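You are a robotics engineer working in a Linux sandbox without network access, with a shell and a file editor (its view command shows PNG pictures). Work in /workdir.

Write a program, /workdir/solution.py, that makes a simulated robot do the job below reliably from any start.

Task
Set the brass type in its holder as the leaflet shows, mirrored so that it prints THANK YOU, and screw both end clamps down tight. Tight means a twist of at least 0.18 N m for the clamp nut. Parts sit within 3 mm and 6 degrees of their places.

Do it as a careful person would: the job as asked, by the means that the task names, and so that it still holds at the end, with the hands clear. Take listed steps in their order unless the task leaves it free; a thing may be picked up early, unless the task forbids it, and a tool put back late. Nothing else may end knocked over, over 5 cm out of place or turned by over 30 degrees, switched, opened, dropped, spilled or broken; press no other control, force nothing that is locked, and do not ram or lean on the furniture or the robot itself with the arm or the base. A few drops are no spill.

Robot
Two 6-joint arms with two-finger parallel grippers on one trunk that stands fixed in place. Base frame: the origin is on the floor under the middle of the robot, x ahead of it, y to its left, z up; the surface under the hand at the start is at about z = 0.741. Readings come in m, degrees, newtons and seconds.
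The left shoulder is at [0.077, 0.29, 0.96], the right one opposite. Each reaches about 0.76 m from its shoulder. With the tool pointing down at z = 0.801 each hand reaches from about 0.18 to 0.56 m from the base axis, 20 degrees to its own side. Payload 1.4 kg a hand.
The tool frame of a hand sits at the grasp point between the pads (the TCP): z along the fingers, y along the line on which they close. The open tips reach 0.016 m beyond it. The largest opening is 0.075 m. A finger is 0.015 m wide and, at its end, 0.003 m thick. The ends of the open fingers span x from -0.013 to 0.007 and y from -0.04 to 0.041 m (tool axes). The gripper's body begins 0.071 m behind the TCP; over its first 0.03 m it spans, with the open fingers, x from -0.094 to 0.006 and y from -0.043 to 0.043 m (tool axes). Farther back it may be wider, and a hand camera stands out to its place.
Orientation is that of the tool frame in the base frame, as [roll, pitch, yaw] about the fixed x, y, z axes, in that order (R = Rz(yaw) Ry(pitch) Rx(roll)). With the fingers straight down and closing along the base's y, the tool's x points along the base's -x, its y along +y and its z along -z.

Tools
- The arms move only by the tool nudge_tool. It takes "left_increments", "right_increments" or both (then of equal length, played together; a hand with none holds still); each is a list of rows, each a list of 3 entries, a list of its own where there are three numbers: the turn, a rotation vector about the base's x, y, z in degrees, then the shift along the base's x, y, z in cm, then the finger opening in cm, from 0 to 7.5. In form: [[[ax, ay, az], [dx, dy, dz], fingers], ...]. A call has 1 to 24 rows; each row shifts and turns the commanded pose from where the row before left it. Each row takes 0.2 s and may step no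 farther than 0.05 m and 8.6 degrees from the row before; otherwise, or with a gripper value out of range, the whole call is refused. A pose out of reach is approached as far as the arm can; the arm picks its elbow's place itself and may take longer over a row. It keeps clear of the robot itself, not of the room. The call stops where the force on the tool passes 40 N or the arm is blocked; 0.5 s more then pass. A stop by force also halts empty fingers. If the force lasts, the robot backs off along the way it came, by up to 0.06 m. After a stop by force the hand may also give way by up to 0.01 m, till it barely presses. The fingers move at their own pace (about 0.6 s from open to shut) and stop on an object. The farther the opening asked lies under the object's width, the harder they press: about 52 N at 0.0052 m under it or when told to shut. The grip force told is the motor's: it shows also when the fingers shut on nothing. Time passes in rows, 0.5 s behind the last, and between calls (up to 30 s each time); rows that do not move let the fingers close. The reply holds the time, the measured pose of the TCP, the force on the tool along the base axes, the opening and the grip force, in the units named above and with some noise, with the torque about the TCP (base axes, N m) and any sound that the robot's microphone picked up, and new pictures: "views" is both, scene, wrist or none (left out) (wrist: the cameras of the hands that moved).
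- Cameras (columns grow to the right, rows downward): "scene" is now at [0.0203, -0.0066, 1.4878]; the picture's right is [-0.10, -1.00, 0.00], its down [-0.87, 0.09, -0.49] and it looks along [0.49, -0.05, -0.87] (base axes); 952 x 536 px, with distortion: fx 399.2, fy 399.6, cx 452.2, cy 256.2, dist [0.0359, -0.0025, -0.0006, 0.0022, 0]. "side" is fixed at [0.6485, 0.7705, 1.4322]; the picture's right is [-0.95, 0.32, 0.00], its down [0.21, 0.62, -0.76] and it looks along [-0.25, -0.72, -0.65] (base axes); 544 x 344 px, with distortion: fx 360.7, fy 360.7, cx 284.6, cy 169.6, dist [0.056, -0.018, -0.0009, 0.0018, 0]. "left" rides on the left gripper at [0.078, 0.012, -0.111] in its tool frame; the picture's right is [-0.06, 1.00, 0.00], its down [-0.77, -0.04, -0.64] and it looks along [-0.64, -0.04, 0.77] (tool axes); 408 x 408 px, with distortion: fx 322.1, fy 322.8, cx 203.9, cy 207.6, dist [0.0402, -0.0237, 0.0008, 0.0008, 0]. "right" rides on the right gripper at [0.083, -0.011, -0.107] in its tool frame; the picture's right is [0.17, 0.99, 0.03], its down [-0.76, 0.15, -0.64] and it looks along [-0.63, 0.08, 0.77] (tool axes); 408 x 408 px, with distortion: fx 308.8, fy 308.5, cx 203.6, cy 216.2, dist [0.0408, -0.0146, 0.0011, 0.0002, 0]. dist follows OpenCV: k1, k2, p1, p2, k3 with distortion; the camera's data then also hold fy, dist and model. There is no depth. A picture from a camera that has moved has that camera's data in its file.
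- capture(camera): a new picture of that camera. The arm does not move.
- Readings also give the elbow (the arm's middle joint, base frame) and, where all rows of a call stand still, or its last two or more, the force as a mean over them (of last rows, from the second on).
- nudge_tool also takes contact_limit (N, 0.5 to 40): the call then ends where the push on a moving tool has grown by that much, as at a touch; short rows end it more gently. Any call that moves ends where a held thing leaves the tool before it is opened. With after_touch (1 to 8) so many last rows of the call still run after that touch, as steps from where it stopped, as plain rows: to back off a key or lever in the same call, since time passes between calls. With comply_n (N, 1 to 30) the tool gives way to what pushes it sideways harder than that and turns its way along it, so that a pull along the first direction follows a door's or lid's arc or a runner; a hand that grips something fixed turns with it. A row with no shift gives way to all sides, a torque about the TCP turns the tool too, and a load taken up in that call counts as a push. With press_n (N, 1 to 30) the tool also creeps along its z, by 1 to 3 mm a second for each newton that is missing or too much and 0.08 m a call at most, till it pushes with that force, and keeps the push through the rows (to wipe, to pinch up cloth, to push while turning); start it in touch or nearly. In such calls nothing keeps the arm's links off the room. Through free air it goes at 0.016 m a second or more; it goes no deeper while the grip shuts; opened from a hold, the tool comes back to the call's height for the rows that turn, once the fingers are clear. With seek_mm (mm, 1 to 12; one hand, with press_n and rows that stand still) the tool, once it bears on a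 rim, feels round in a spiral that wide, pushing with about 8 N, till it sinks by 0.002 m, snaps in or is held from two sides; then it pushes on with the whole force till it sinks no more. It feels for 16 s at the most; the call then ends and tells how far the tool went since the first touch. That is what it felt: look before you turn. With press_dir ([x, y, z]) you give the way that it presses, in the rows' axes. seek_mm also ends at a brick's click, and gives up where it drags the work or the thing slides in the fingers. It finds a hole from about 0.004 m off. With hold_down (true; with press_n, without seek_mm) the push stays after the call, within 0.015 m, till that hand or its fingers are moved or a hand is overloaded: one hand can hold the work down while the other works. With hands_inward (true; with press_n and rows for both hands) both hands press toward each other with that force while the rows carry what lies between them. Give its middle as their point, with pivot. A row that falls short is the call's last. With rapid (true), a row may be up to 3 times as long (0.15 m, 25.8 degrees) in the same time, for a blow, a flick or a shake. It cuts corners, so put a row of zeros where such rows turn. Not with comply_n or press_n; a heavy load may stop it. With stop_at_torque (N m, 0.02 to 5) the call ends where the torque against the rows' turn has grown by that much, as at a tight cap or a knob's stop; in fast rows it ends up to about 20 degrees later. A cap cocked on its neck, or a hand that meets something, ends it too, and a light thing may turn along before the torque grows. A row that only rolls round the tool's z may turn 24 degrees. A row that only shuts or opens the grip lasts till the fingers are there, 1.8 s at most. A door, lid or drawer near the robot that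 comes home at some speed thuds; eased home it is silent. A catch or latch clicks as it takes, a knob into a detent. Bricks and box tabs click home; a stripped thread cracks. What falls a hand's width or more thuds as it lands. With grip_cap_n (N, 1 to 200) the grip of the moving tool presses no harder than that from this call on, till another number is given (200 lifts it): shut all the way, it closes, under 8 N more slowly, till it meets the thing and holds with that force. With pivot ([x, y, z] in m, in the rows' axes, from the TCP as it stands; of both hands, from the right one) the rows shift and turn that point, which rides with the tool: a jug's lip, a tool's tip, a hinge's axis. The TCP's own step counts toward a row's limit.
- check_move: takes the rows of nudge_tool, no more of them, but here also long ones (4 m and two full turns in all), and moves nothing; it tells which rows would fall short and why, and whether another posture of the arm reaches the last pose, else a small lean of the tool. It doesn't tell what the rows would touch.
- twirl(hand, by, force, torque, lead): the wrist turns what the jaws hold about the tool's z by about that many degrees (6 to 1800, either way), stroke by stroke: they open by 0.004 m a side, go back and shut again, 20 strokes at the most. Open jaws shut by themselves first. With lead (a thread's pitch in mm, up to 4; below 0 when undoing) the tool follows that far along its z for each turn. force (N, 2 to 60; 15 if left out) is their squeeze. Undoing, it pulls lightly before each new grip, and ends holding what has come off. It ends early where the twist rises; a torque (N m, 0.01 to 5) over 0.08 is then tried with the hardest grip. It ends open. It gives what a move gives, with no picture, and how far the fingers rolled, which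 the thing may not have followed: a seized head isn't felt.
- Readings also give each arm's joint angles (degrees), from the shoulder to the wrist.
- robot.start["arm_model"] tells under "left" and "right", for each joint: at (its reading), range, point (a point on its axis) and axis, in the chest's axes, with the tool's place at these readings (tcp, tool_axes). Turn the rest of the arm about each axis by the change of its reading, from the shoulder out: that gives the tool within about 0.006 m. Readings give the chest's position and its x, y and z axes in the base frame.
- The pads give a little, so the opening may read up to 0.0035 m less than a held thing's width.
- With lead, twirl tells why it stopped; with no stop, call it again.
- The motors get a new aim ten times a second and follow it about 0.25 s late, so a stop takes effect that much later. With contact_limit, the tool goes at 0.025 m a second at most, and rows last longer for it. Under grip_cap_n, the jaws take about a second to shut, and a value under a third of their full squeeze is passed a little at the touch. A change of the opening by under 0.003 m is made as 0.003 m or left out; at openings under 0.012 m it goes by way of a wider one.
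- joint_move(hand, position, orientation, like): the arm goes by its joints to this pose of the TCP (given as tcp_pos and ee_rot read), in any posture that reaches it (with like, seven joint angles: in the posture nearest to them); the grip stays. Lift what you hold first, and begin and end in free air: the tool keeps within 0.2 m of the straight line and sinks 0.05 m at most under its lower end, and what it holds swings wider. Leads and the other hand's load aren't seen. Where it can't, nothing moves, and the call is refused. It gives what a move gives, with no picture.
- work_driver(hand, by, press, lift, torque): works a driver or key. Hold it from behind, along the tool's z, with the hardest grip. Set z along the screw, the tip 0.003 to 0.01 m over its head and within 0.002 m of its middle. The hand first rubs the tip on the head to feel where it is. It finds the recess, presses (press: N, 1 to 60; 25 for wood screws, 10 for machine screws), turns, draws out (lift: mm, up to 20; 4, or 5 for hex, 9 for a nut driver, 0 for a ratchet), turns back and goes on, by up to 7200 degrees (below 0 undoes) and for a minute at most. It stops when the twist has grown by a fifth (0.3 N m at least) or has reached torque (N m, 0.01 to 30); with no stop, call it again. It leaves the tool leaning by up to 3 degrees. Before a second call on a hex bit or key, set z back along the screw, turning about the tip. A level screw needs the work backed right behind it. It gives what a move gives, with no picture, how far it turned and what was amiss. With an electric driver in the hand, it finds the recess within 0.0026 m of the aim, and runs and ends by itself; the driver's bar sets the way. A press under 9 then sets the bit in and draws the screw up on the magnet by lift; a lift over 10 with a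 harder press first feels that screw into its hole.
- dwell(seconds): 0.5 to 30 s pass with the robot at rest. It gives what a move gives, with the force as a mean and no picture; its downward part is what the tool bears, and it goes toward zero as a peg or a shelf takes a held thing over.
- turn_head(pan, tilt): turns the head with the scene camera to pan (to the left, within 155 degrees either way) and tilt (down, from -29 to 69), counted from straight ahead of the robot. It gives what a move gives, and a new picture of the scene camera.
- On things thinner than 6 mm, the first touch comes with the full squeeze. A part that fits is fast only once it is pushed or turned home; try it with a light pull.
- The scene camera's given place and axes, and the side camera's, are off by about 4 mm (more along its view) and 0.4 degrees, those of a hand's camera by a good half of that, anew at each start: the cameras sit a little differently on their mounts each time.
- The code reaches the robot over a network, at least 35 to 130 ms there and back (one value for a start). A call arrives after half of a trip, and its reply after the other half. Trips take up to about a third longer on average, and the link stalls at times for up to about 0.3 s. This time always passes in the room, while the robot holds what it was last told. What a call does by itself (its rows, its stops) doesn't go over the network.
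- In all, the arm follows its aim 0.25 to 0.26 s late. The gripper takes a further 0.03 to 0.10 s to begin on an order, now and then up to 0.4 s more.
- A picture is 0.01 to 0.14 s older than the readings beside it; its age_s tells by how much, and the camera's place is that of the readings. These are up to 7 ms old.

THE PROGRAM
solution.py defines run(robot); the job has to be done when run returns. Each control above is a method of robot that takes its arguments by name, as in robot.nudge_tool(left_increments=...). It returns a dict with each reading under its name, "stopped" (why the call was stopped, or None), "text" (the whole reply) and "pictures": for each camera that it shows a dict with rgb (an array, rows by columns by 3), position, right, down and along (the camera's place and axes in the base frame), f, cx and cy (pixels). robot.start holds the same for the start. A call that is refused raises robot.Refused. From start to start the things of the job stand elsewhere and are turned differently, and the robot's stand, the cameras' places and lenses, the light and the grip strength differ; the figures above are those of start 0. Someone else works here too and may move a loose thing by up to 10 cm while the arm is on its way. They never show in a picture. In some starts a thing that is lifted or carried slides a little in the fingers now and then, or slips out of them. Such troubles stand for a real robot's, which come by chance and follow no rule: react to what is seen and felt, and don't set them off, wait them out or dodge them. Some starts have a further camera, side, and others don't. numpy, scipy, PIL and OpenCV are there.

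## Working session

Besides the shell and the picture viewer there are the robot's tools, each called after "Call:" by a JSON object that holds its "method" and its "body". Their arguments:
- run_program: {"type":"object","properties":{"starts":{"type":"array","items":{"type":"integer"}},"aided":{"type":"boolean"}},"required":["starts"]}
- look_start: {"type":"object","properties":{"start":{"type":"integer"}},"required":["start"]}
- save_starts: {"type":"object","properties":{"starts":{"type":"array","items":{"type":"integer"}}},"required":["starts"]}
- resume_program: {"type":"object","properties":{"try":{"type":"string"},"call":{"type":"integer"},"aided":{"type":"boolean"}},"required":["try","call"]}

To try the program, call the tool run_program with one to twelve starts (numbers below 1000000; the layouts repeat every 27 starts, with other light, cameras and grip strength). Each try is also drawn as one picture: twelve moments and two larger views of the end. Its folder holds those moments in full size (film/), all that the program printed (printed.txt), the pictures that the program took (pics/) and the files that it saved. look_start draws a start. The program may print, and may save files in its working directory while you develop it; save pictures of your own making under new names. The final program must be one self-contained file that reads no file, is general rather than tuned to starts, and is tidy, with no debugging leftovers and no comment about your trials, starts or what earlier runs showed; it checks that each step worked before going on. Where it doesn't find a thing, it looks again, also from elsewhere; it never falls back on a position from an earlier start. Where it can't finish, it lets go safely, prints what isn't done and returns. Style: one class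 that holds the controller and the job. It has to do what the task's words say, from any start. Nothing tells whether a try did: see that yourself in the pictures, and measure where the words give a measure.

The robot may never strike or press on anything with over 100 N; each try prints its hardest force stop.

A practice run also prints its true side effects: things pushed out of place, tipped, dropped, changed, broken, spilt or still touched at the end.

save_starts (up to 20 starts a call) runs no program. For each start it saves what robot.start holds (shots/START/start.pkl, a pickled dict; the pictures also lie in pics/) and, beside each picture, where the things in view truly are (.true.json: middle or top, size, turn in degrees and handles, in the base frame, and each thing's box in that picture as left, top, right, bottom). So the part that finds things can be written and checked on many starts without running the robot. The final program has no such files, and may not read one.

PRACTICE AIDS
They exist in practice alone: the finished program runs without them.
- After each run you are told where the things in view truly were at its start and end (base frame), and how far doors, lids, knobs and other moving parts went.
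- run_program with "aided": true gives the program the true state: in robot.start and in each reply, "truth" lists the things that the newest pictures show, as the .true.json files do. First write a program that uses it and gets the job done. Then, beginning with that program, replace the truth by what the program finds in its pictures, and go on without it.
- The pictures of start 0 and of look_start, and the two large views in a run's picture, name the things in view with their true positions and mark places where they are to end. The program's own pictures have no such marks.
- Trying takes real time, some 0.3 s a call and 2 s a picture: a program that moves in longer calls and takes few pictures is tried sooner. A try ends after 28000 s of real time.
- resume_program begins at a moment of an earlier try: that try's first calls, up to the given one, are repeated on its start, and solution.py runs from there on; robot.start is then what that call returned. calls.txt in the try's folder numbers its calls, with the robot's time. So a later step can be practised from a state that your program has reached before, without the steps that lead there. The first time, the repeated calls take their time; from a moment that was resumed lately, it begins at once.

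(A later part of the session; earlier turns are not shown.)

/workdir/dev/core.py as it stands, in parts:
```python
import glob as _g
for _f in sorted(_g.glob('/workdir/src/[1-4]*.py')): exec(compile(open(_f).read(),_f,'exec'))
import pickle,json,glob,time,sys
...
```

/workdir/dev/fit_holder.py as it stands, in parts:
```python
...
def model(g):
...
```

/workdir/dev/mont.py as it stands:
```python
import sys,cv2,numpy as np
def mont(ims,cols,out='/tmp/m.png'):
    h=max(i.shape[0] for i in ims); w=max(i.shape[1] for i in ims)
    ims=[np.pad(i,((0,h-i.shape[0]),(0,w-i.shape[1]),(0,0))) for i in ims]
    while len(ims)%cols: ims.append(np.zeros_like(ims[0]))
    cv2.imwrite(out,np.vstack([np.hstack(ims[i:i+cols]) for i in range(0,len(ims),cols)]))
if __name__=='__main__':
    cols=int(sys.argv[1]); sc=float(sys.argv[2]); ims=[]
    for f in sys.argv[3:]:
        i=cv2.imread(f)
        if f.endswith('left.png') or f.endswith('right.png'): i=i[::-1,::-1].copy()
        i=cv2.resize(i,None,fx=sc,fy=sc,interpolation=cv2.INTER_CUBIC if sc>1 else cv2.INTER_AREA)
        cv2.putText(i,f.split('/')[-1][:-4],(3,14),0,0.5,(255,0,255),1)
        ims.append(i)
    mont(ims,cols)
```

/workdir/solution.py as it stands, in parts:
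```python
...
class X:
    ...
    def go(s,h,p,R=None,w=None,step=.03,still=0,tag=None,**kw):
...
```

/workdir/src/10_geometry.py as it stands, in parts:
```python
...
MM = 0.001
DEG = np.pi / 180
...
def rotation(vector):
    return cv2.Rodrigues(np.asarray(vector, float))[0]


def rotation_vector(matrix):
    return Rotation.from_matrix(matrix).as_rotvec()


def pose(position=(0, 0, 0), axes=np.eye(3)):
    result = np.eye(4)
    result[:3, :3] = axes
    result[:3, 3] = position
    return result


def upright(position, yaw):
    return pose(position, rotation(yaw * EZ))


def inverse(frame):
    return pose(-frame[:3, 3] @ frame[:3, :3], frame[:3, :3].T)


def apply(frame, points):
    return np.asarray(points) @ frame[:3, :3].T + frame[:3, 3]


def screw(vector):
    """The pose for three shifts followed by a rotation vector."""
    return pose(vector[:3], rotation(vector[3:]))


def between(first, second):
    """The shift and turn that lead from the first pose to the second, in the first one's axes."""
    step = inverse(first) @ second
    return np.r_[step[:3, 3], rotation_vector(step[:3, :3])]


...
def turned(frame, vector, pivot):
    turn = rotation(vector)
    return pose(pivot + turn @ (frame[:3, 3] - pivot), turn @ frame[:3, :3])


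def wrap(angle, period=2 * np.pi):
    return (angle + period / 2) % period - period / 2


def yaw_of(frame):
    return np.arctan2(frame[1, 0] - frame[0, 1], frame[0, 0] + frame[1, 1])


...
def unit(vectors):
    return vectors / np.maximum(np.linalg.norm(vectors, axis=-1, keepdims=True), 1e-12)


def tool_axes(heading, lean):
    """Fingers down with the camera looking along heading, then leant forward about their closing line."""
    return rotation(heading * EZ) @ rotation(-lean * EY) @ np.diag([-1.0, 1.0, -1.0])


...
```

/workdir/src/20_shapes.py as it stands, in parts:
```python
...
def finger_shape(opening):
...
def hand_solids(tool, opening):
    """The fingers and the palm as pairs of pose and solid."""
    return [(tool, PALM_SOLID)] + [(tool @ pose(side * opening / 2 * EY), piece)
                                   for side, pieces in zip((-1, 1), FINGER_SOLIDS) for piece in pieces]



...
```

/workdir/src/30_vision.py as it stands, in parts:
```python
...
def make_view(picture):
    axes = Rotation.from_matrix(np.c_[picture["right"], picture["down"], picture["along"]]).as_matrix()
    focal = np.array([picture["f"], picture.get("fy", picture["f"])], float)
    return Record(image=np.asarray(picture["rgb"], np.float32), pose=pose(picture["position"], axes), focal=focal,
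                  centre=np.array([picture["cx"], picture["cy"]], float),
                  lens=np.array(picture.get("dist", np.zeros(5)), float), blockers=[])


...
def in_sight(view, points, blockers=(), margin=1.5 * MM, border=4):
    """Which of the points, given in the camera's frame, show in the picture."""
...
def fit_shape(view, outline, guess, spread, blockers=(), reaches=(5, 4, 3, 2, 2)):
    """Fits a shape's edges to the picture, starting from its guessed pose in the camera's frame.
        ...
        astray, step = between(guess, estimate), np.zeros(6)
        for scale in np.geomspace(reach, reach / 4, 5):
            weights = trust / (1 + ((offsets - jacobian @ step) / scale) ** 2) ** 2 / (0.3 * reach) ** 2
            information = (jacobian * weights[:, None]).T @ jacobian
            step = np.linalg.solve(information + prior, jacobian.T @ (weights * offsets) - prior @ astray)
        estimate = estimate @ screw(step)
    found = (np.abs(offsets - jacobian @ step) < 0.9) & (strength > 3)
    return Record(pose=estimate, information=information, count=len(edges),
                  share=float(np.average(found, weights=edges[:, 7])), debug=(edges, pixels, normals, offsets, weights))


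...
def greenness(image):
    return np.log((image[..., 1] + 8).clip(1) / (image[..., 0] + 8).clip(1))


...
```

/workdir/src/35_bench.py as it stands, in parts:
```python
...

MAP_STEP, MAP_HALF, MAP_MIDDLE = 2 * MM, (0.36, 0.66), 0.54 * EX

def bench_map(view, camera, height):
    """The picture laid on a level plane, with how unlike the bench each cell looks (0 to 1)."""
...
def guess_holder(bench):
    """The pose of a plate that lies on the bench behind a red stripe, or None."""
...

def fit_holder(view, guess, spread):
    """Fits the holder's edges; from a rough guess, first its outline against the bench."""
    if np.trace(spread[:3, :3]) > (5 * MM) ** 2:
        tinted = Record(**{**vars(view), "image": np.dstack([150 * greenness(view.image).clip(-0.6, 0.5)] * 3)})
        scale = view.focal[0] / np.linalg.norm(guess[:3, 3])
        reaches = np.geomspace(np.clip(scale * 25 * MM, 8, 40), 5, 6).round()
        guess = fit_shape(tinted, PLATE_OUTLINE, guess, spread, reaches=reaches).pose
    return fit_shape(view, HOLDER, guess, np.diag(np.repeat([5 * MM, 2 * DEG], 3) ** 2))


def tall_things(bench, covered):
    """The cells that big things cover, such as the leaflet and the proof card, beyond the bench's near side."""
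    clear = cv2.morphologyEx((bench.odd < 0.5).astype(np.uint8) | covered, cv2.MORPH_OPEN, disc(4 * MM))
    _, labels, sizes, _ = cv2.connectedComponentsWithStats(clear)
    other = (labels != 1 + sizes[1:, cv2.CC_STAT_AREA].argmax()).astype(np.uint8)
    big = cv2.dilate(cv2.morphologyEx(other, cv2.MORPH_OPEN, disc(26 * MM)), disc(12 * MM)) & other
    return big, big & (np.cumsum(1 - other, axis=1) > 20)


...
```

View /tmp/m.png

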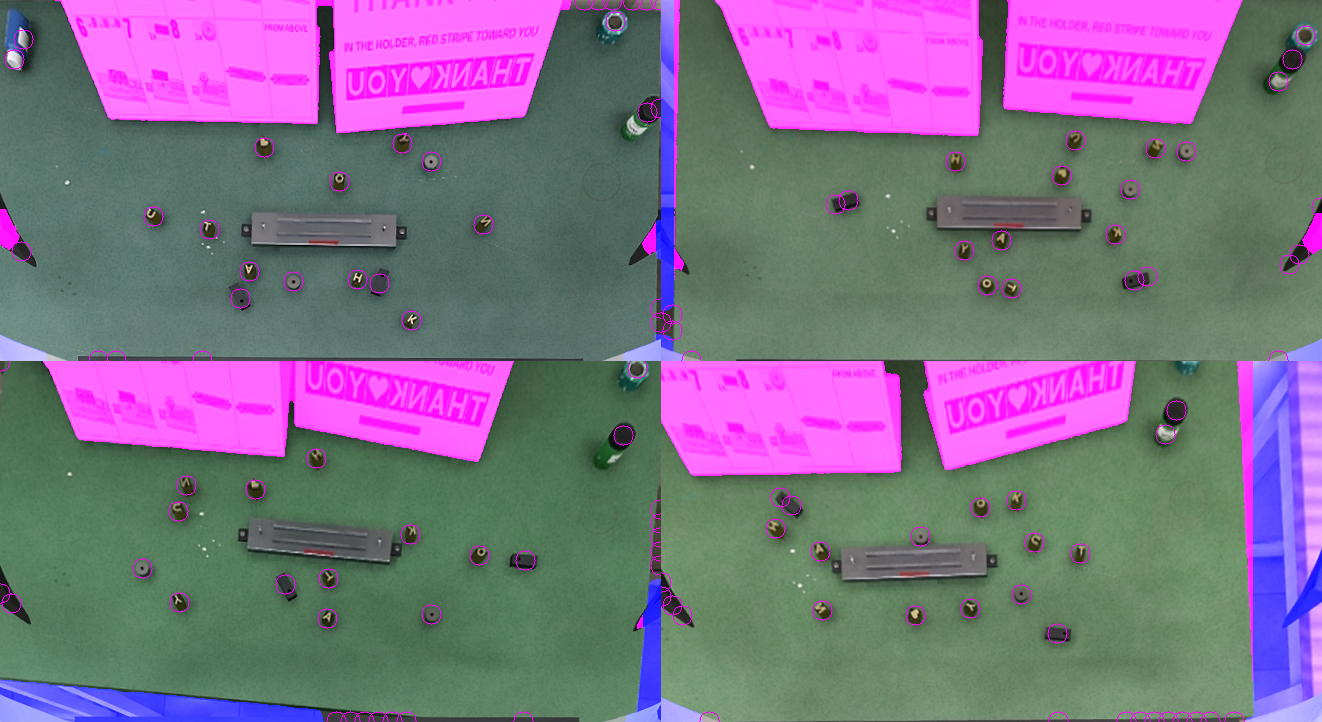

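```bash
cd /workdir && cat > src/40_arm.py <<'E'


# ---------------------------------------------------------------- arm kinematics

MOVING_JOINTS = [0, 1, 3, 4, 5, 6]
# What is unknown about an arm: its stand's shift and tilt, and each joint's offset, backlash and passing play.
STAND, OFFSET, BACKLASH, PLAY = slice(0, 5), slice(5, 11), slice(11, 17), slice(17, 23)
PLAY_SIZE = np.array([0.12, 0.07, 0.06, 0.1, 0.12, 0.08]) * DEG
ARM_MEAN = np.r_[np.zeros(11), -np.array([0.22, 0.06, 0.06, 0.11, 0.12, 0.08]) * DEG, np.zeros(6)]
ARM_SIGMA = np.r_[np.array([10, 4, 10]) * MM, np.array([0.6, 1.6, 0.6, 2, 2, 4.5, 1.6, 2.5]) * DEG,
                  np.full(6, 0.05 * DEG), PLAY_SIZE]


def make_chain(model, chest):
    """An arm's six joints in the base frame; the axes of the last two meet at the wrist."""
    def rows(key):
        return np.array(model[key], float)[MOVING_JOINTS]

    points, axes = apply(chest, rows("point")), unit(rows("axis")) @ chest[:3, :3].T
    tool = chest @ pose(model["tcp"], Rotation.from_matrix(np.transpose(model["tool_axes"])).as_matrix())
    return Record(zero=rows("at") * DEG, limits=rows("range") * DEG, points=points, axes=axes, tool=tool,
                  wrist=points[5] + axes[5] * (axes[5] @ (points[4] - points[5])))


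def forward(chain, joints):
    frame = chain.tool
    for axis, point, angle in zip(chain.axes[::-1], chain.points[::-1], (joints - chain.zero)[::-1]):
        frame = turned(frame, axis * angle, point)
    return frame


def angle_about(axis, first, second):
    sine = axis @ (first[[1, 2, 0]] * second[[2, 0, 1]] - first[[2, 0, 1]] * second[[1, 2, 0]])
    return np.arctan2(sine, first @ second - (first @ axis) * (second @ axis))


def solve_joints(chain, tool):
    """The joint angles, elbow up, that give the tool's pose; None beyond the stretched arm."""
    axes, points, normal = chain.axes, chain.points, chain.axes[1]
    motion = tool @ inverse(chain.tool)
    swing = angle_about(axes[0], chain.wrist - points[0], apply(motion, chain.wrist) - points[0])
    motion = turned(motion, -swing * axes[0], points[0])
    turn = motion[:3, :3]
    pitch = angle_about(normal, axes[5], turn @ axes[5])
    turn = rotation(-pitch * normal) @ turn
    side = angle_about(axes[4], axes[5], turn @ axes[5])
    roll = angle_about(axes[5], axes[4], rotation(-side * axes[4]) @ turn @ axes[4])
    span = apply(motion, chain.wrist) - rotation(pitch * normal) @ (chain.wrist - points[3]) - points[1]
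    upper, fore = points[2] - points[1], points[3] - points[2]
    cosine = (span @ span - upper @ upper - fore @ fore) / (2 * np.linalg.norm(upper) * np.linalg.norm(fore))
    if abs(cosine) >= 1:
        return None
    elbow = np.arccos(cosine) - angle_about(normal, upper, fore)
    shoulder = angle_about(normal, upper + rotation(elbow * normal) @ fore, span)
    return wrap(chain.zero + [swing, shoulder, elbow, pitch - shoulder - elbow, side, roll])


def freedom(chain, joints):
    """The least angle by which the joints could still turn before a limit or the stretched elbow."""
    if joints is None:
        return -1.0
    return min((joints - chain.limits[:, 0]).min(), (chain.limits[:, 1] - joints).min(), (joints[2] - 20 * DEG) / 2)


def mismatch(tool, target):
    """The shift and turn from the tool to the target in base axes."""
    return np.r_[target[:3, 3] - tool[:3, 3], rotation_vector(target[:3, :3] @ tool[:3, :3].T)]


def stand_of(chain, errors):
    return pose(chain.points[0]) @ screw(np.r_[errors[STAND], 0]) @ pose(-chain.points[0])


def true_pose(chain, errors, joints, pull=0.0):
    """Where the tool truly is at these joint readings; pull tells which way each motor strains (-1 to 1)."""
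    return stand_of(chain, errors) @ forward(chain, joints + errors[OFFSET] + errors[PLAY] + errors[BACKLASH] * pull)


def readings_for(chain, errors, tool, pull=0.0):
    """The joint readings at which the tool truly has this pose, or None."""
    joints = solve_joints(chain, inverse(stand_of(chain, errors)) @ tool)
    return None if joints is None else joints - errors[OFFSET] - errors[PLAY] - errors[BACKLASH] * pull


# ---------------------------------------------------------------- the running estimate of everything unknown

def add_unknowns(belief, mean, sigma):
    """Adds independent unknowns to the estimate and gives their slots."""
    slots = len(belief.mean) + np.arange(len(mean))
    belief.mean, belief.spread = np.pad(belief.mean, (0, len(mean))), np.pad(belief.spread, (0, len(mean)))
    reset_unknowns(belief, slots, mean, sigma)
    return slots


def reset_unknowns(belief, slots, mean, sigma):
    fade_unknowns(belief, slots, np.zeros(len(slots)), sigma)
    belief.mean[slots] = mean


def fade_unknowns(belief, slots, kept, sigma):
    """Keeps only a share of what is known on these unknowns, which scatter about zero."""
    belief.mean[slots] *= kept
    belief.spread[slots] *= kept[:, None]
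    belief.spread[:, slots] *= kept
    belief.spread[slots, slots] += (1 - kept ** 2) * np.square(sigma)


def linearise(predict, mean, slots):
    """A predicted pose and how it shifts and turns with each of the slots."""
    centre, columns = predict(mean), []
    for slot in slots:
        nudged = mean.copy()
        nudged[slot] += 1e-5
        columns.append(between(centre, predict(nudged)) / 1e-5)
    return centre, np.transpose(columns)


def foresee(belief, predict, slots):
    """A predicted pose and its covariance."""
    centre, slopes = linearise(predict, belief.mean, slots)
    return centre, slopes @ belief.spread[np.ix_(slots, slots)] @ slopes.T


def assimilate(belief, predict, slots, measured, information, gate=60):
    """Updates the estimate with a measured pose unless that is too far from the predicted one."""
    strengths, directions = np.linalg.eigh((information + information.T) / 2)
    whiten, mean = (directions * np.sqrt(strengths.clip(0))).T, belief.mean
    for _ in range(2):
        centre, slopes = linearise(predict, mean, slots)
        surprise = whiten @ (between(centre, measured) + slopes @ (mean - belief.mean)[slots])
        slopes = whiten @ slopes
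        cross = belief.spread[:, slots] @ slopes.T
        inner = np.linalg.inv(slopes @ cross[slots] + np.eye(6))
        mean = belief.mean + cross @ inner @ surprise
    oddness = surprise @ inner @ surprise
    if oddness < gate:
        spread = belief.spread - cross @ inner @ cross.T
        belief.mean, belief.spread = mean, (spread + spread.T) / 2
    return oddness


def blunted(fit, shift, turn, depth=0.0):
    """A fit's information, less what a shape's own faults put in doubt; depth is a share of the distance."""
    floor = np.diag(np.r_[np.full(3, shift), np.broadcast_to(turn, 3)] ** 2)
    eye = depth * inverse(fit.pose)[:3, 3]
    floor[:3, :3] += np.outer(eye, eye)
    return fit.information @ np.linalg.inv(np.eye(6) + floor @ fit.information)
E
python3 - <<'E'
p='/workdir/src/10_geometry.py'; s=open(p).read()
s=s.replace("    return Rotation.from_matrix(matrix).as_rotvec()\n","""    skew = (matrix - matrix.T)[[2, 0, 1], [1, 2, 0]] / 2
    if np.trace(matrix) < -0.9:
        return Rotation.from_matrix(matrix).as_rotvec()
    return skew / np.sinc(np.arctan2(np.linalg.norm(skew), (np.trace(matrix) - 1) / 2) / np.pi)
""")
open(p,'w').write(s)
E
cd dev && python3 - <<'E'
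from core import *
st=pickle.load(open('../shots/3/start.pkl','rb'))
rng=np.random.default_rng(0)
for h in ('left','right'):
    ch=make_chain(st['arm_model'][h],pose(st['chest position'])); E=[];F=[]
    for k in range(300):
        q=rng.uniform([-60,0,25,-60,40,-115],[60,90,130,80,140,115])*DEG; T=forward(ch,q); r=solve_joints(ch,T); 
        if np.hypot(*(apply(T@inverse(ch.tool),ch.wrist)-ch.points[0])[:2])<.1: continue
        E.append(r-q); F.append(mismatch(forward(ch,r),T))
    print(np.percentile(np.abs(E),90,axis=0)/DEG,np.percentile(np.abs(F),90,axis=0)*1e3)
t=time.time()
for k in range(1000): solve_joints(ch,T)
print(time.time()-t); t=time.time()
for k in range(1000): forward(ch,q)
print(time.time()-t)
print(np.abs(rotation_vector(rotation([1e-7,2e-7,0]))-[1e-7,2e-7,0]),rotation_vector(rotation([1,2,.5])),rotation_vector(rotation([0,3.1,0])))
print(st['pictures']['left']['position'],st['pictures']['left']['right'],st['pictures']['left'].keys())
E
```

```text
[0.0025 0.0078 0.0143 0.0088 0.0019 0.0019] [0.0222 0.0211 0.0216 0.0183 0.0199 0.0135]
[0.0075 0.0183 0.0341 0.0238 0.006  0.0078] [0.0631 0.066  0.0627 0.012  0.0145 0.0109]
0.09637141227722168
0.053237199783325195
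[0. 0. 0.] [1.  2.  0.5] [0.  3.1 0. ]
[0.1998 0.1865 1.1201] [ 0.0565  0.998  -0.025 ] dict_keys(['position', 'right', 'down', 'along', 'f', 'cx', 'cy', 'fy', 'dist', 'model', 'age_s', 'rgb'])
```

```bash
cd /workdir && cat > src/60_control.py <<'E'


# ---------------------------------------------------------------- the controller and the job

class Unfinished(Exception):
    """A step that cannot be carried out."""


class Typesetter:
    """Moves both arms, keeps the estimate of the bench up to date and does the job step by step."""

    def __init__(self, robot):
        self.robot = robot
        self.belief = Record(mean=np.zeros(0), spread=np.zeros((0, 0)))
        self.arms = [self.make_arm(hand, side) for hand, side in (("left", 1), ("right", -1))]
        self.bench_slot = add_unknowns(self.belief, [0.741], [10 * MM])
        self.head_slots = add_unknowns(self.belief, np.zeros(6), np.r_[3 * MM, 3 * MM, 5 * MM, np.full(3, 0.3 * DEG)])
        self.holder_slots = add_unknowns(self.belief, np.zeros(3), np.ones(3))
        self.parts, self.tall, self.room = [], None, None
        self.take_readings(robot.start)

    def make_arm(self, hand, side):
        start = self.robot.start
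        chain = make_chain(start["arm_model"][hand], pose(start["chest position"], np.transpose(start["chest axes"])))
        arm = Record(hand=hand, side=side, chain=chain, slots=add_unknowns(self.belief, ARM_MEAN, ARM_SIGMA),
                     joints=chain.zero, command=chain.zero, lag=FRICTION_LAG.copy(), opening=FULL_OPENING,
                     mount=None, mount_spread=MOUNT_SPREAD, parked=False, held=None, grip=None)
        for swing, reach in ((-40, 0.42), (0, 0.35)):
            joints = solve_joints(chain, self.polar_pose(arm, (side * swing * DEG, reach, 0.8, 0, 0)))
            assimilate(self.belief, lambda mean: true_pose(chain, mean[arm.slots], joints), arm.slots,
                       forward(chain, joints), np.diag([1, 1, 1, 0, 0, 0]) / (7 * MM) ** 2)
        return arm

    # ------------------------------------------------------------ readings and estimates

    def call(self, control, **arguments):
        reply = getattr(self.robot, control)(**arguments)
        self.take_readings(reply)
        return reply

    def take_readings(self, reply):
        for arm in self.arms:
            if arm.hand + "_tcp_pos" not in reply:
                continue
            arm.reading = pose(reply[arm.hand + "_tcp_pos"],
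                               Rotation.from_euler("xyz", reply[arm.hand + "_ee_rot"], degrees=True).as_matrix())
            coarse = np.array(reply[arm.hand + "_joint angles"])[MOVING_JOINTS] * DEG
            joints = solve_joints(arm.chain, arm.reading)
            if joints is None or np.abs(joints - coarse).max() > 0.4 * DEG:
                joints = coarse
            moved = (np.abs(joints - arm.joints) - 0.15 * DEG).clip(0)
            kept = np.exp(-moved / (4 * DEG) - moved.sum() / (60 * DEG))
            fade_unknowns(self.belief, arm.slots[PLAY], kept, PLAY_SIZE)
            arm.joints, arm.width = joints, reply[arm.hand + "_width"]
            arm.force, arm.torque = np.array(reply[arm.hand + "_force"]), np.array(reply[arm.hand + "_wrist_torque"])

    def errors(self, arm):
        return self.belief.mean[arm.slots]

    def pull(self, arm):
        return np.clip((arm.command - arm.joints - arm.lag.mean(0)) / (0.3 * DEG), -1, 1)

    def tool(self, arm, mean=None):
        errors = self.errors(arm) if mean is None else mean[arm.slots]
        return true_pose(arm.chain, errors, arm.joints, self.pull(arm))

    def bench(self, mean=None):
        return (self.belief.mean if mean is None else mean)[self.bench_slot[0]]

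    def standing(self, slots, level, mean=None):
        x, y, yaw = (self.belief.mean if mean is None else mean)[slots]
        return upright((x, y, self.bench(mean) + level), yaw)

    def holder(self, mean=None):
        return self.standing(self.holder_slots, PLATE_THICKNESS, mean)

    def place_of(self, part, mean=None):
        return self.standing(part.slots, part.level, mean)

    # ------------------------------------------------------------ moving

    def polar_pose(self, arm, polar):
        """The tool's pose from its bearing and distance from the arm's stand, height, relative heading and lean."""
        bearing, reach, height, heading, lean = polar
        x, y = arm.chain.points[0, :2] + reach * np.array([np.cos(bearing), np.sin(bearing)])
        return pose((x, y, height), tool_axes(bearing + heading, lean))

    def polar_of(self, arm, tool):
        x, y = tool[:2, 3] - arm.chain.points[0, :2]
        bearing, heading = np.arctan2(y, x), np.arctan2(-tool[0, 1], tool[1, 1])
        return np.array([bearing, np.hypot(x, y), tool[2, 3], wrap(heading - bearing), np.arctan2(-tool[2, 0], -tool[2, 2])])

    def joints_for(self, arm, tool):
        return readings_for(arm.chain, self.errors(arm), tool)

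    def drive(self, arm, commands, opening=None, **options):
        """Sends one row for each of the joint commands."""
        arm.opening = arm.opening if opening is None else opening
        tools = [forward(arm.chain, joints) for joints in (arm.command, *commands)]
        steps = [mismatch(*pair) for pair in zip(tools, tools[1:])]
        rows = [[(step[3:] / DEG).tolist(), (100 * step[:3]).tolist(), 100 * arm.opening] for step in steps]
        arm.parked = False
        for first in range(0, len(rows), 24):
            arm.command = commands[min(first + 23, len(rows) - 1)]
            last = options if first + 24 >= len(rows) else {}
            reply = self.call("nudge_tool", **{arm.hand + "_increments": rows[first:first + 24]}, **last)
            if reply["stopped"]:
                raise Unfinished(f"the {arm.hand} arm was stopped: {reply['stopped']}")
        return reply

    def eased(self, arm, path, pace):
        """Joint commands, a row apart, that start and end gently along a path of joint angles."""
        path = np.array(path)
        tools = [forward(arm.chain, joints) for joints in path]
        steps = np.array([mismatch(*pair) for pair in zip(tools, tools[1:])])
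        rows = np.max([np.linalg.norm(steps[:, :3], axis=1) / (40 * MM), np.linalg.norm(steps[:, 3:], axis=1) / (7.5 * DEG),
                       np.abs(np.diff(path, axis=0)).max(1) / (7.5 * DEG)], 0) / pace
        marks = np.r_[0, np.cumsum(rows + 1e-9)]
        count = int(np.ceil(marks[-1] + 1.5))
        speeds = np.minimum(np.minimum(np.arange(1, count + 1), np.arange(count, 0, -1)), 2.5)
        reached = np.cumsum(speeds) / speeds.sum() * marks[-1]
        while np.diff(np.r_[0, reached]).max() > 1:
            speeds = np.insert(speeds, len(speeds) // 2, speeds.max())
            reached = np.cumsum(speeds) / speeds.sum() * marks[-1]
        return list(np.transpose([np.interp(reached, marks, column) for column in path.T]))

    def follow(self, arm, path, pace=1.0, opening=None, **options):
        """Leads the joints along the path, asking as much more as friction holds back, then lets the strain go."""
        path = [arm.joints, *path]
        commands, strain = [arm.command], arm.command - arm.joints
        reached = arm.joints
        for joints in self.eased(arm, path, pace):
            rising, falling = joints > reached + 0.15 * DEG, joints < reached - 0.15 * DEG
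            strain = np.where(rising, arm.lag[0], np.where(falling, arm.lag[1], strain))
            reached = np.where(rising | falling, joints, reached)
            commands.append(joints + strain)
        commands = commands[1:] + [commands[-1]] * 2 + [path[-1] + arm.lag.mean(0)]
        return self.drive(arm, commands, opening, **options)

    def park(self, arm):
        if not arm.parked:
            tool = pose((0.25, 0.45 * arm.side, 1.0), tool_axes(20 * DEG * arm.side, 0))
            self.call("joint_move", hand=arm.hand, position=tool[:3, 3].tolist(),
                      orientation=Rotation.from_matrix(tool[:3, :3]).as_euler("xyz", degrees=True).tolist())
            arm.command, arm.parked = solve_joints(arm.chain, tool), True

    # ------------------------------------------------------------ looking

    def sight(self, arm, slots, place):
        """The prediction of a thing's pose in a camera's frame (the head's if arm is a pose) and its slots."""
        if isinstance(arm, np.ndarray):
            return (lambda mean: inverse(arm @ screw(mean[self.head_slots])) @ place(mean),
                    np.r_[self.head_slots, self.bench_slot, slots])
        return (lambda mean: arm.mount @ inverse(self.tool(arm, mean)) @ place(mean),
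                np.r_[arm.slots, self.bench_slot, slots])

    def hand_view(self, arm, reply):
        view = make_view(reply["pictures"][arm.hand])
        if arm.mount is None:
            arm.mount = inverse(view.pose) @ arm.reading
        doubt = np.sqrt(np.trace(arm.mount_spread[:3, :3]))
        if arm.held is None and doubt > 0.2 * MM:
            fit = fit_shape(view, finger_shape(arm.width), arm.mount, arm.mount_spread,
                            reaches=(12, 8, 5, 3, 2, 2) if doubt > MM else (3, 2, 2))
            if fit.share > 0.6:
                arm.mount = fit.pose
                arm.mount_spread = np.linalg.inv(np.linalg.inv(arm.mount_spread) + blunted(fit, 0.2 * MM, 0.5 * DEG))
        view.blockers = hand_solids(arm.mount, arm.width)
        return view

    def see_holder(self, viewer, view, blockers=()):
        predict, slots = self.sight(viewer, self.holder_slots, self.holder)
        guess, spread = foresee(self.belief, predict, slots)
        if in_sight(view, apply(guess, HOLDER.edges[:, :3]), blockers).sum() < 70:
            return None
        fit = fit_holder(view, guess, spread, blockers)
        if fit.share < 0.6 or assimilate(self.belief, predict, slots, fit.pose, blunted(fit, 0.2 * MM, 0.15 * DEG)) > 60:
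            return None
        return fit

    def look_with_head(self, pan=0, tilt=58):
        for arm in self.arms:
            self.park(arm)
        return make_view(self.call("turn_head", pan=pan, tilt=tilt)["pictures"]["scene"])

    def find_holder(self):
        for pan, tilt in HEAD_DIRECTIONS:
            view = self.look_with_head(pan, tilt)
            guess = guess_holder(bench_map(view, view.pose, self.bench() + PLATE_THICKNESS))
            if guess is not None:
                reset_unknowns(self.belief, self.holder_slots, [*guess[:2, 3], yaw_of(guess)], [8 * MM, 8 * MM, 3 * DEG])
                if self.see_holder(view.pose, view):
                    return view
        raise Unfinished("the holder was not found")
E
python3 - <<'E'
p='/workdir/src/35_bench.py'; s=open(p).read()
a=s.index('def fit_holder'); b=s.index('def tall_things')
s=s[:a]+'''def fit_holder(view, guess, spread, blockers):
    """Fits the holder's edges; from a rough guess, first its outline against the bench."""
    scale, doubt = view.focal[0] / np.linalg.norm(guess[:3, 3]), np.sqrt(np.trace(spread[:3, :3]))
    if doubt > 4 * MM:
        tinted = Record(**{**vars(view), "image": np.dstack([150 * greenness(view.image).clip(-0.6, 0.5)] * 3)})
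        reaches = np.geomspace(np.clip(scale * 2.5 * doubt, 8, 40), 5, 6).round()
        guess = fit_shape(tinted, PLATE_OUTLINE, guess, spread + SLACK, blockers, reaches).pose
    return fit_shape(view, HOLDER, guess, 4 * spread + SLACK, blockers, (7, 5, 4, 3, 2, 2))


'''+s[b:]
s=s.replace('MAP_STEP, MAP_HALF','SLACK = np.diag(np.repeat([1.5 * MM, 0.5 * DEG], 3) ** 2)\nMAP_STEP, MAP_HALF',1)
open(p,'w').write(s)
E
cat > src/50_settings.py <<'E'


# ---------------------------------------------------------------- settings

FULL_OPENING = 75 * MM
# How far each joint's command must lead it when it turns up and when it turns down.
FRICTION_LAG = np.array([[0.32, 0.8, 0.55, 0.42, 0.45, 0.45], [-0.32, -1.1, -0.6, -0.4, -0.45, -0.45]]) * DEG
MOUNT_SPREAD = np.diag([2 * MM, 2 * MM, 3 * MM, 0.12 * DEG, 0.12 * DEG, 0.12 * DEG]) ** 2
HEAD_DIRECTIONS = ((0, 58), (18, 52), (-18, 52), (0, 68))
E
cat > src/90_run.py <<'E'


def run(robot):
    Typesetter(robot).work()
E
cat > dev/build.py <<'E'
import glob,sys
s=''.join(open(f).read() for f in sorted(glob.glob('/workdir/src/*.py')))
if len(sys.argv)>1:
    s=s.replace('share=float(np.average(found, weights=edges[:, 7])))','share=float(np.average(found, weights=edges[:, 7])), debug=(edges, pixels, normals, offsets, weights))')
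    s+='\n\n'+open('/workdir/dev/logger.py').read()+''.join('\n'+open(f).read() for f in sys.argv[1:] if f!='-')
open('/workdir/solution.py','w').write(s)
E
cat > dev/logger.py <<'E'
import pickle,traceback,copy
np.set_printoptions(precision=2,suppress=True,linewidth=200)
class Logged(Typesetter):
    def __init__(s,robot):
        s.log=[]; s.n=0; s.notes=open('notes.txt','w'); s.t=0
        s.rec('start',{},robot.start); super().__init__(robot)
    def say(s,*a): print(f'[{s.n} t{s.t:.0f}]',*a,file=s.notes,flush=True)
    def rec(s,name,kw,r):
        d={k:v for k,v in r.items() if k!='pictures'}
        d['pictures']={c:{k:v for k,v in p.items() if k!='rgb'} for c,p in r['pictures'].items()}
        s.log.append(dict(n=s.n,name=name,kw=kw,r=d,cmd={a.hand:a.command.copy() for a in getattr(s,'arms',[])})); s.t=r.get('t',s.t)
    def call(s,control,**kw):
        s.n+=1; r=super().call(control,**kw); s.rec(control,kw,r)
        s.log[-1]['q']={a.hand:a.joints.copy() for a in s.arms}; s.log[-1]['tool']={a.hand:s.tool(a) for a in s.arms}
        return r
    def save(s): pickle.dump(s.log,open('log.pkl','wb'))
JOB=Logged
def run(robot):
    j=JOB(robot)
    try: j.work()
    except Exception: print(traceback.format_exc()[-900:])
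    finally: j.save()
E
sed -i 's/, debug=(edges, pixels, normals, offsets, weights))/)/' src/30_vision.py
python3 - <<'E'
p='/workdir/dev/core.py'; s=open(p).read()
s=s.replace("exec(compile(open(_f).read(),_f,'exec'))","exec(compile(open(_f).read().replace('share=float(np.average(found, weights=edges[:, 7])))','share=float(np.average(found, weights=edges[:, 7])), debug=(edges, pixels, normals, offsets, weights))'),_f,'exec'))")
s=s.replace("src/[1-4]*.py","src/[1-5]*.py")
open(p,'w').write(s)
E
cat > dev/e1.py <<'E'
class Exp(Logged):
    def rel(s,arm,reply):
        v=s.hand_view(arm,reply); pred=inverse(s.holder())@s.tool(arm); f=s.see_holder(arm,v)
        return (inverse(f.pose)@arm.mount if f else None),pred,f
    def work(s):
        s.find_holder(); H=s.holder(); s.say('holder',H[:3,3]*1e3,yaw_of(H)/DEG)
        a=s.arms[0]
        def at(x,y,z,head,lean): return s.holder()@pose((x,y,z),tool_axes(head*DEG,lean*DEG))
        for k,(x,y,z,head,lean) in enumerate(((-.04,-.04,.12,60,10),(-.06,0,.09,0,15),(-.02,-.02,.08,100,10),(0,0,.06,0,20))):
            r=s.follow(a,[s.joints_for(a,at(x,y,z,head,lean))],views='wrist'); m,p,f=s.rel(a,r)
            s.say('look',None if m is None else (mismatch(p,m)*[1e3,1e3,1e3,57,57,57],round(f.share,2),f.count),s.errors(a)[:11]*np.r_[[1e3]*3,[57.3]*8])
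        q0=a.joints.copy(); c0=a.command.copy(); m0=m
        def true_dq(m): return (s.joints_for(a,s.holder()@m)-s.joints_for(a,s.holder()@m0))
        def report(tag,r):
            keep=copy.deepcopy(s.belief); m,p,f=s.rel(a,r); s.belief=keep
            if m is None: return s.say(tag,'no fit')
            rd=mismatch(inverse(s.holder())@true_pose(a.chain,s.errors(a),q0),inverse(s.holder())@true_pose(a.chain,s.errors(a),a.joints))
            s.say(tag,'e',(a.command-a.joints)/DEG,'read',rd[:3]*1e3,'true-read',(mismatch(m0,m)-rd)[:3]*1e3)
        for j,amp in ((0,.25),(4,.35),(3,.35)):
            for d in (4,0,-1,-1,-1,-1,-1,0,1,1):
                c=a.command.copy()
                if d: c[j]+=d*amp*DEG
                else: c[j]=a.joints[j]
                report(f'J{j+1} {d}',s.drive(a,[c,c],views='wrist'))
            report('back',s.follow(a,[q0],views='wrist'))
        for j in (0,1,2,3,4):
            for rows in (1,3):
                out=[]
                for amp in (.8,1.1,1.4,1.8,2.4):
                    o=[]
                    for sg in (1,1,1,-1,-1,-1):
                        q=a.joints.copy(); mid=q+a.lag.mean(0); c=mid.copy(); c[j]+=sg*amp*(a.lag[0,j]-a.lag[1,j])/2
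                        s.drive(a,[c]*rows+[mid]); o.append((a.joints-q)[j]/DEG)
                    s.say(f'pulse J{j+1} rows{rows} amp{amp}',np.array(o),'others',(a.joints-q)/DEG)
                s.follow(a,[q0])
        rng=np.random.default_rng(0); E=[]
        for k in range(24):
            T=at(*(rng.uniform(-1,1,3)*(.02,.01,.003)[k//8]+[0,0,.07]),0,20); q=s.joints_for(a,T); s.follow(a,[q],pace=.5)
            s.say('follow',(a.joints-q)/DEG,mismatch(T,s.tool(a))[:3]*1e3)
        s.park(a)
JOB=Exp
E
python3 dev/build.py dev/e1.py && python3 -c "import ast;ast.parse(open('solution.py').read())"
```

```text
(no output)
```

Call:
{"method": "run_program", "body": {"starts": [0,2]}}

```text
start 0: the program ran to its end; ended at 461 s after 375 calls; force stops 0; side effects: none; picture: runs/008_start0/film.png
truly, at the start (base frame, m): letter t type middle [0.441, 0.245, 0.752], turned -104.0 degrees; letter h type middle [0.341, -0.052, 0.752], turned 72.0 degrees; letter a type middle [0.357, 0.162, 0.752], turned 87.0 degrees; letter n type middle [0.454, -0.304, 0.752], turned 43.0 degrees; letter k type middle [0.259, -0.16, 0.752], turned 57.0 degrees; heart type middle [0.606, 0.135, 0.752], turned -130.0 degrees; letter y type middle [0.614, -0.141, 0.752], turned -157.0 degrees; letter o type middle [0.536, -0.016, 0.752], turned -7.0 degrees; letter u type middle [0.465, 0.355, 0.752], turned -119.0 degrees; end clamp middle [0.339, -0.099, 0.746], turned -20.0 degrees; end clamp middle [0.309, 0.184, 0.746], turned -151.0 degrees; clamp nut middle [0.578, -0.199, 0.747], turned 157.0 degrees; clamp nut middle [0.337, 0.075, 0.747], turned -122.0 degrees; proof card middle [0.741, -0.192, 0.847], turned -85.0 degrees
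truly, at the end (base frame, m): letter t type middle [0.441, 0.245, 0.752], turned -104.0 degrees; letter h type middle [0.341, -0.052, 0.752], turned 72.0 degrees; letter a type middle [0.357, 0.162, 0.752], turned 87.0 degrees; letter n type middle [0.454, -0.304, 0.752], turned 43.0 degrees; letter k type middle [0.259, -0.16, 0.752], turned 57.0 degrees; heart type middle [0.606, 0.135, 0.752], turned -130.0 degrees; letter y type middle [0.614, -0.141, 0.752], turned -157.0 degrees; letter o type middle [0.536, -0.016, 0.752], turned -7.0 degrees; letter u type middle [0.465, 0.355, 0.752], turned -119.0 degrees; end clamp middle [0.339, -0.099, 0.746], turned -20.0 degrees; end clamp middle [0.309, 0.184, 0.746], turned -151.0 degrees; clamp nut middle [0.578, -0.199, 0.747], turned 157.0 degrees; clamp nut middle [0.337, 0.075, 0.747], turned -122.0 degrees

start 2: the program ran to its end; ended at 434 s after 352 calls; force stops 0; side effects: none; picture: runs/008_start2/film.png
truly, at the start (base frame, m): letter t type middle [0.328, -0.044, 0.753], turned 154.0 degrees; letter h type middle [0.581, 0.067, 0.753], turned 82.0 degrees; letter a type middle [0.425, -0.025, 0.753], turned -116.0 degrees; letter n type middle [0.61, -0.333, 0.753], turned -32.0 degrees; letter k type middle [0.437, -0.252, 0.753], turned -79.0 degrees; heart type middle [0.556, -0.146, 0.753], turned 53.0 degrees; letter y type middle [0.403, 0.05, 0.753], turned -108.0 degrees; letter o type middle [0.335, 0.004, 0.753], turned 135.0 degrees; letter u type middle [0.625, -0.171, 0.753], turned 36.0 degrees; end clamp middle [0.348, -0.296, 0.747], turned 103.0 degrees; end clamp middle [0.505, 0.29, 0.747], turned 108.0 degrees; clamp nut middle [0.607, -0.396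, 0.747], turned 67.0 degrees; clamp nut middle [0.529, -0.283, 0.747], turned -168.0 degrees
truly, at the end (base frame, m): letter t type middle [0.328, -0.044, 0.753], turned 154.0 degrees; letter h type middle [0.581, 0.067, 0.753], turned 82.0 degrees; letter a type middle [0.416, -0.02, 0.753], turned -116.0 degrees; letter n type middle [0.61, -0.333, 0.753], turned -32.0 degrees; letter k type middle [0.437, -0.252, 0.753], turned -79.0 degrees; heart type middle [0.556, -0.146, 0.753], turned 53.0 degrees; letter y type middle [0.403, 0.05, 0.753], turned -108.0 degrees; letter o type middle [0.335, 0.004, 0.753], turned 135.0 degrees; letter u type middle [0.625, -0.171, 0.753], turned 36.0 degrees; end clamp middle [0.348, -0.296, 0.747], turned 103.0 degrees; clamp nut middle [0.607, -0.396, 0.747], turned 67.0 degrees; clamp nut middle [0.529, -0.283, 0.747], turned -168.0 degrees; proof card middle [0.767, -0.226, 0.848], turned -94.0 degrees; leaflet middle [0.748, 0.23, 0.874], turned -92.0 degrees
Traceback (most recent call last):
  File "solution.py", line 912, in run
    try: j.work()
         ~~~~~~^^
  File "solution.py", line 953, in work
    T=at(*(rng.uniform(-1,1,3)*(.02,.01,.003)[k//8]+[0,0,.07]),0,20); q=s.joints_for(a,T); s.follow(a,[q],pace=.5)
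                                                                                           ~~~~~~~~^^^^^^^^^^^^^^^
  File "solution.py", line 824, in follow
    for joints in self.eased(arm, path, pace):
                  ~~~~~~~~~~^^^^^^^^^^^^^^^^^
  File "solution.py", line 805, in eased
    path = np.array(path)
ValueError: setting an array element with a sequence. The requested array has an inhomogeneous shape after 1 dimensions. The detected shape was (2,) + inhomogeneous part.
```

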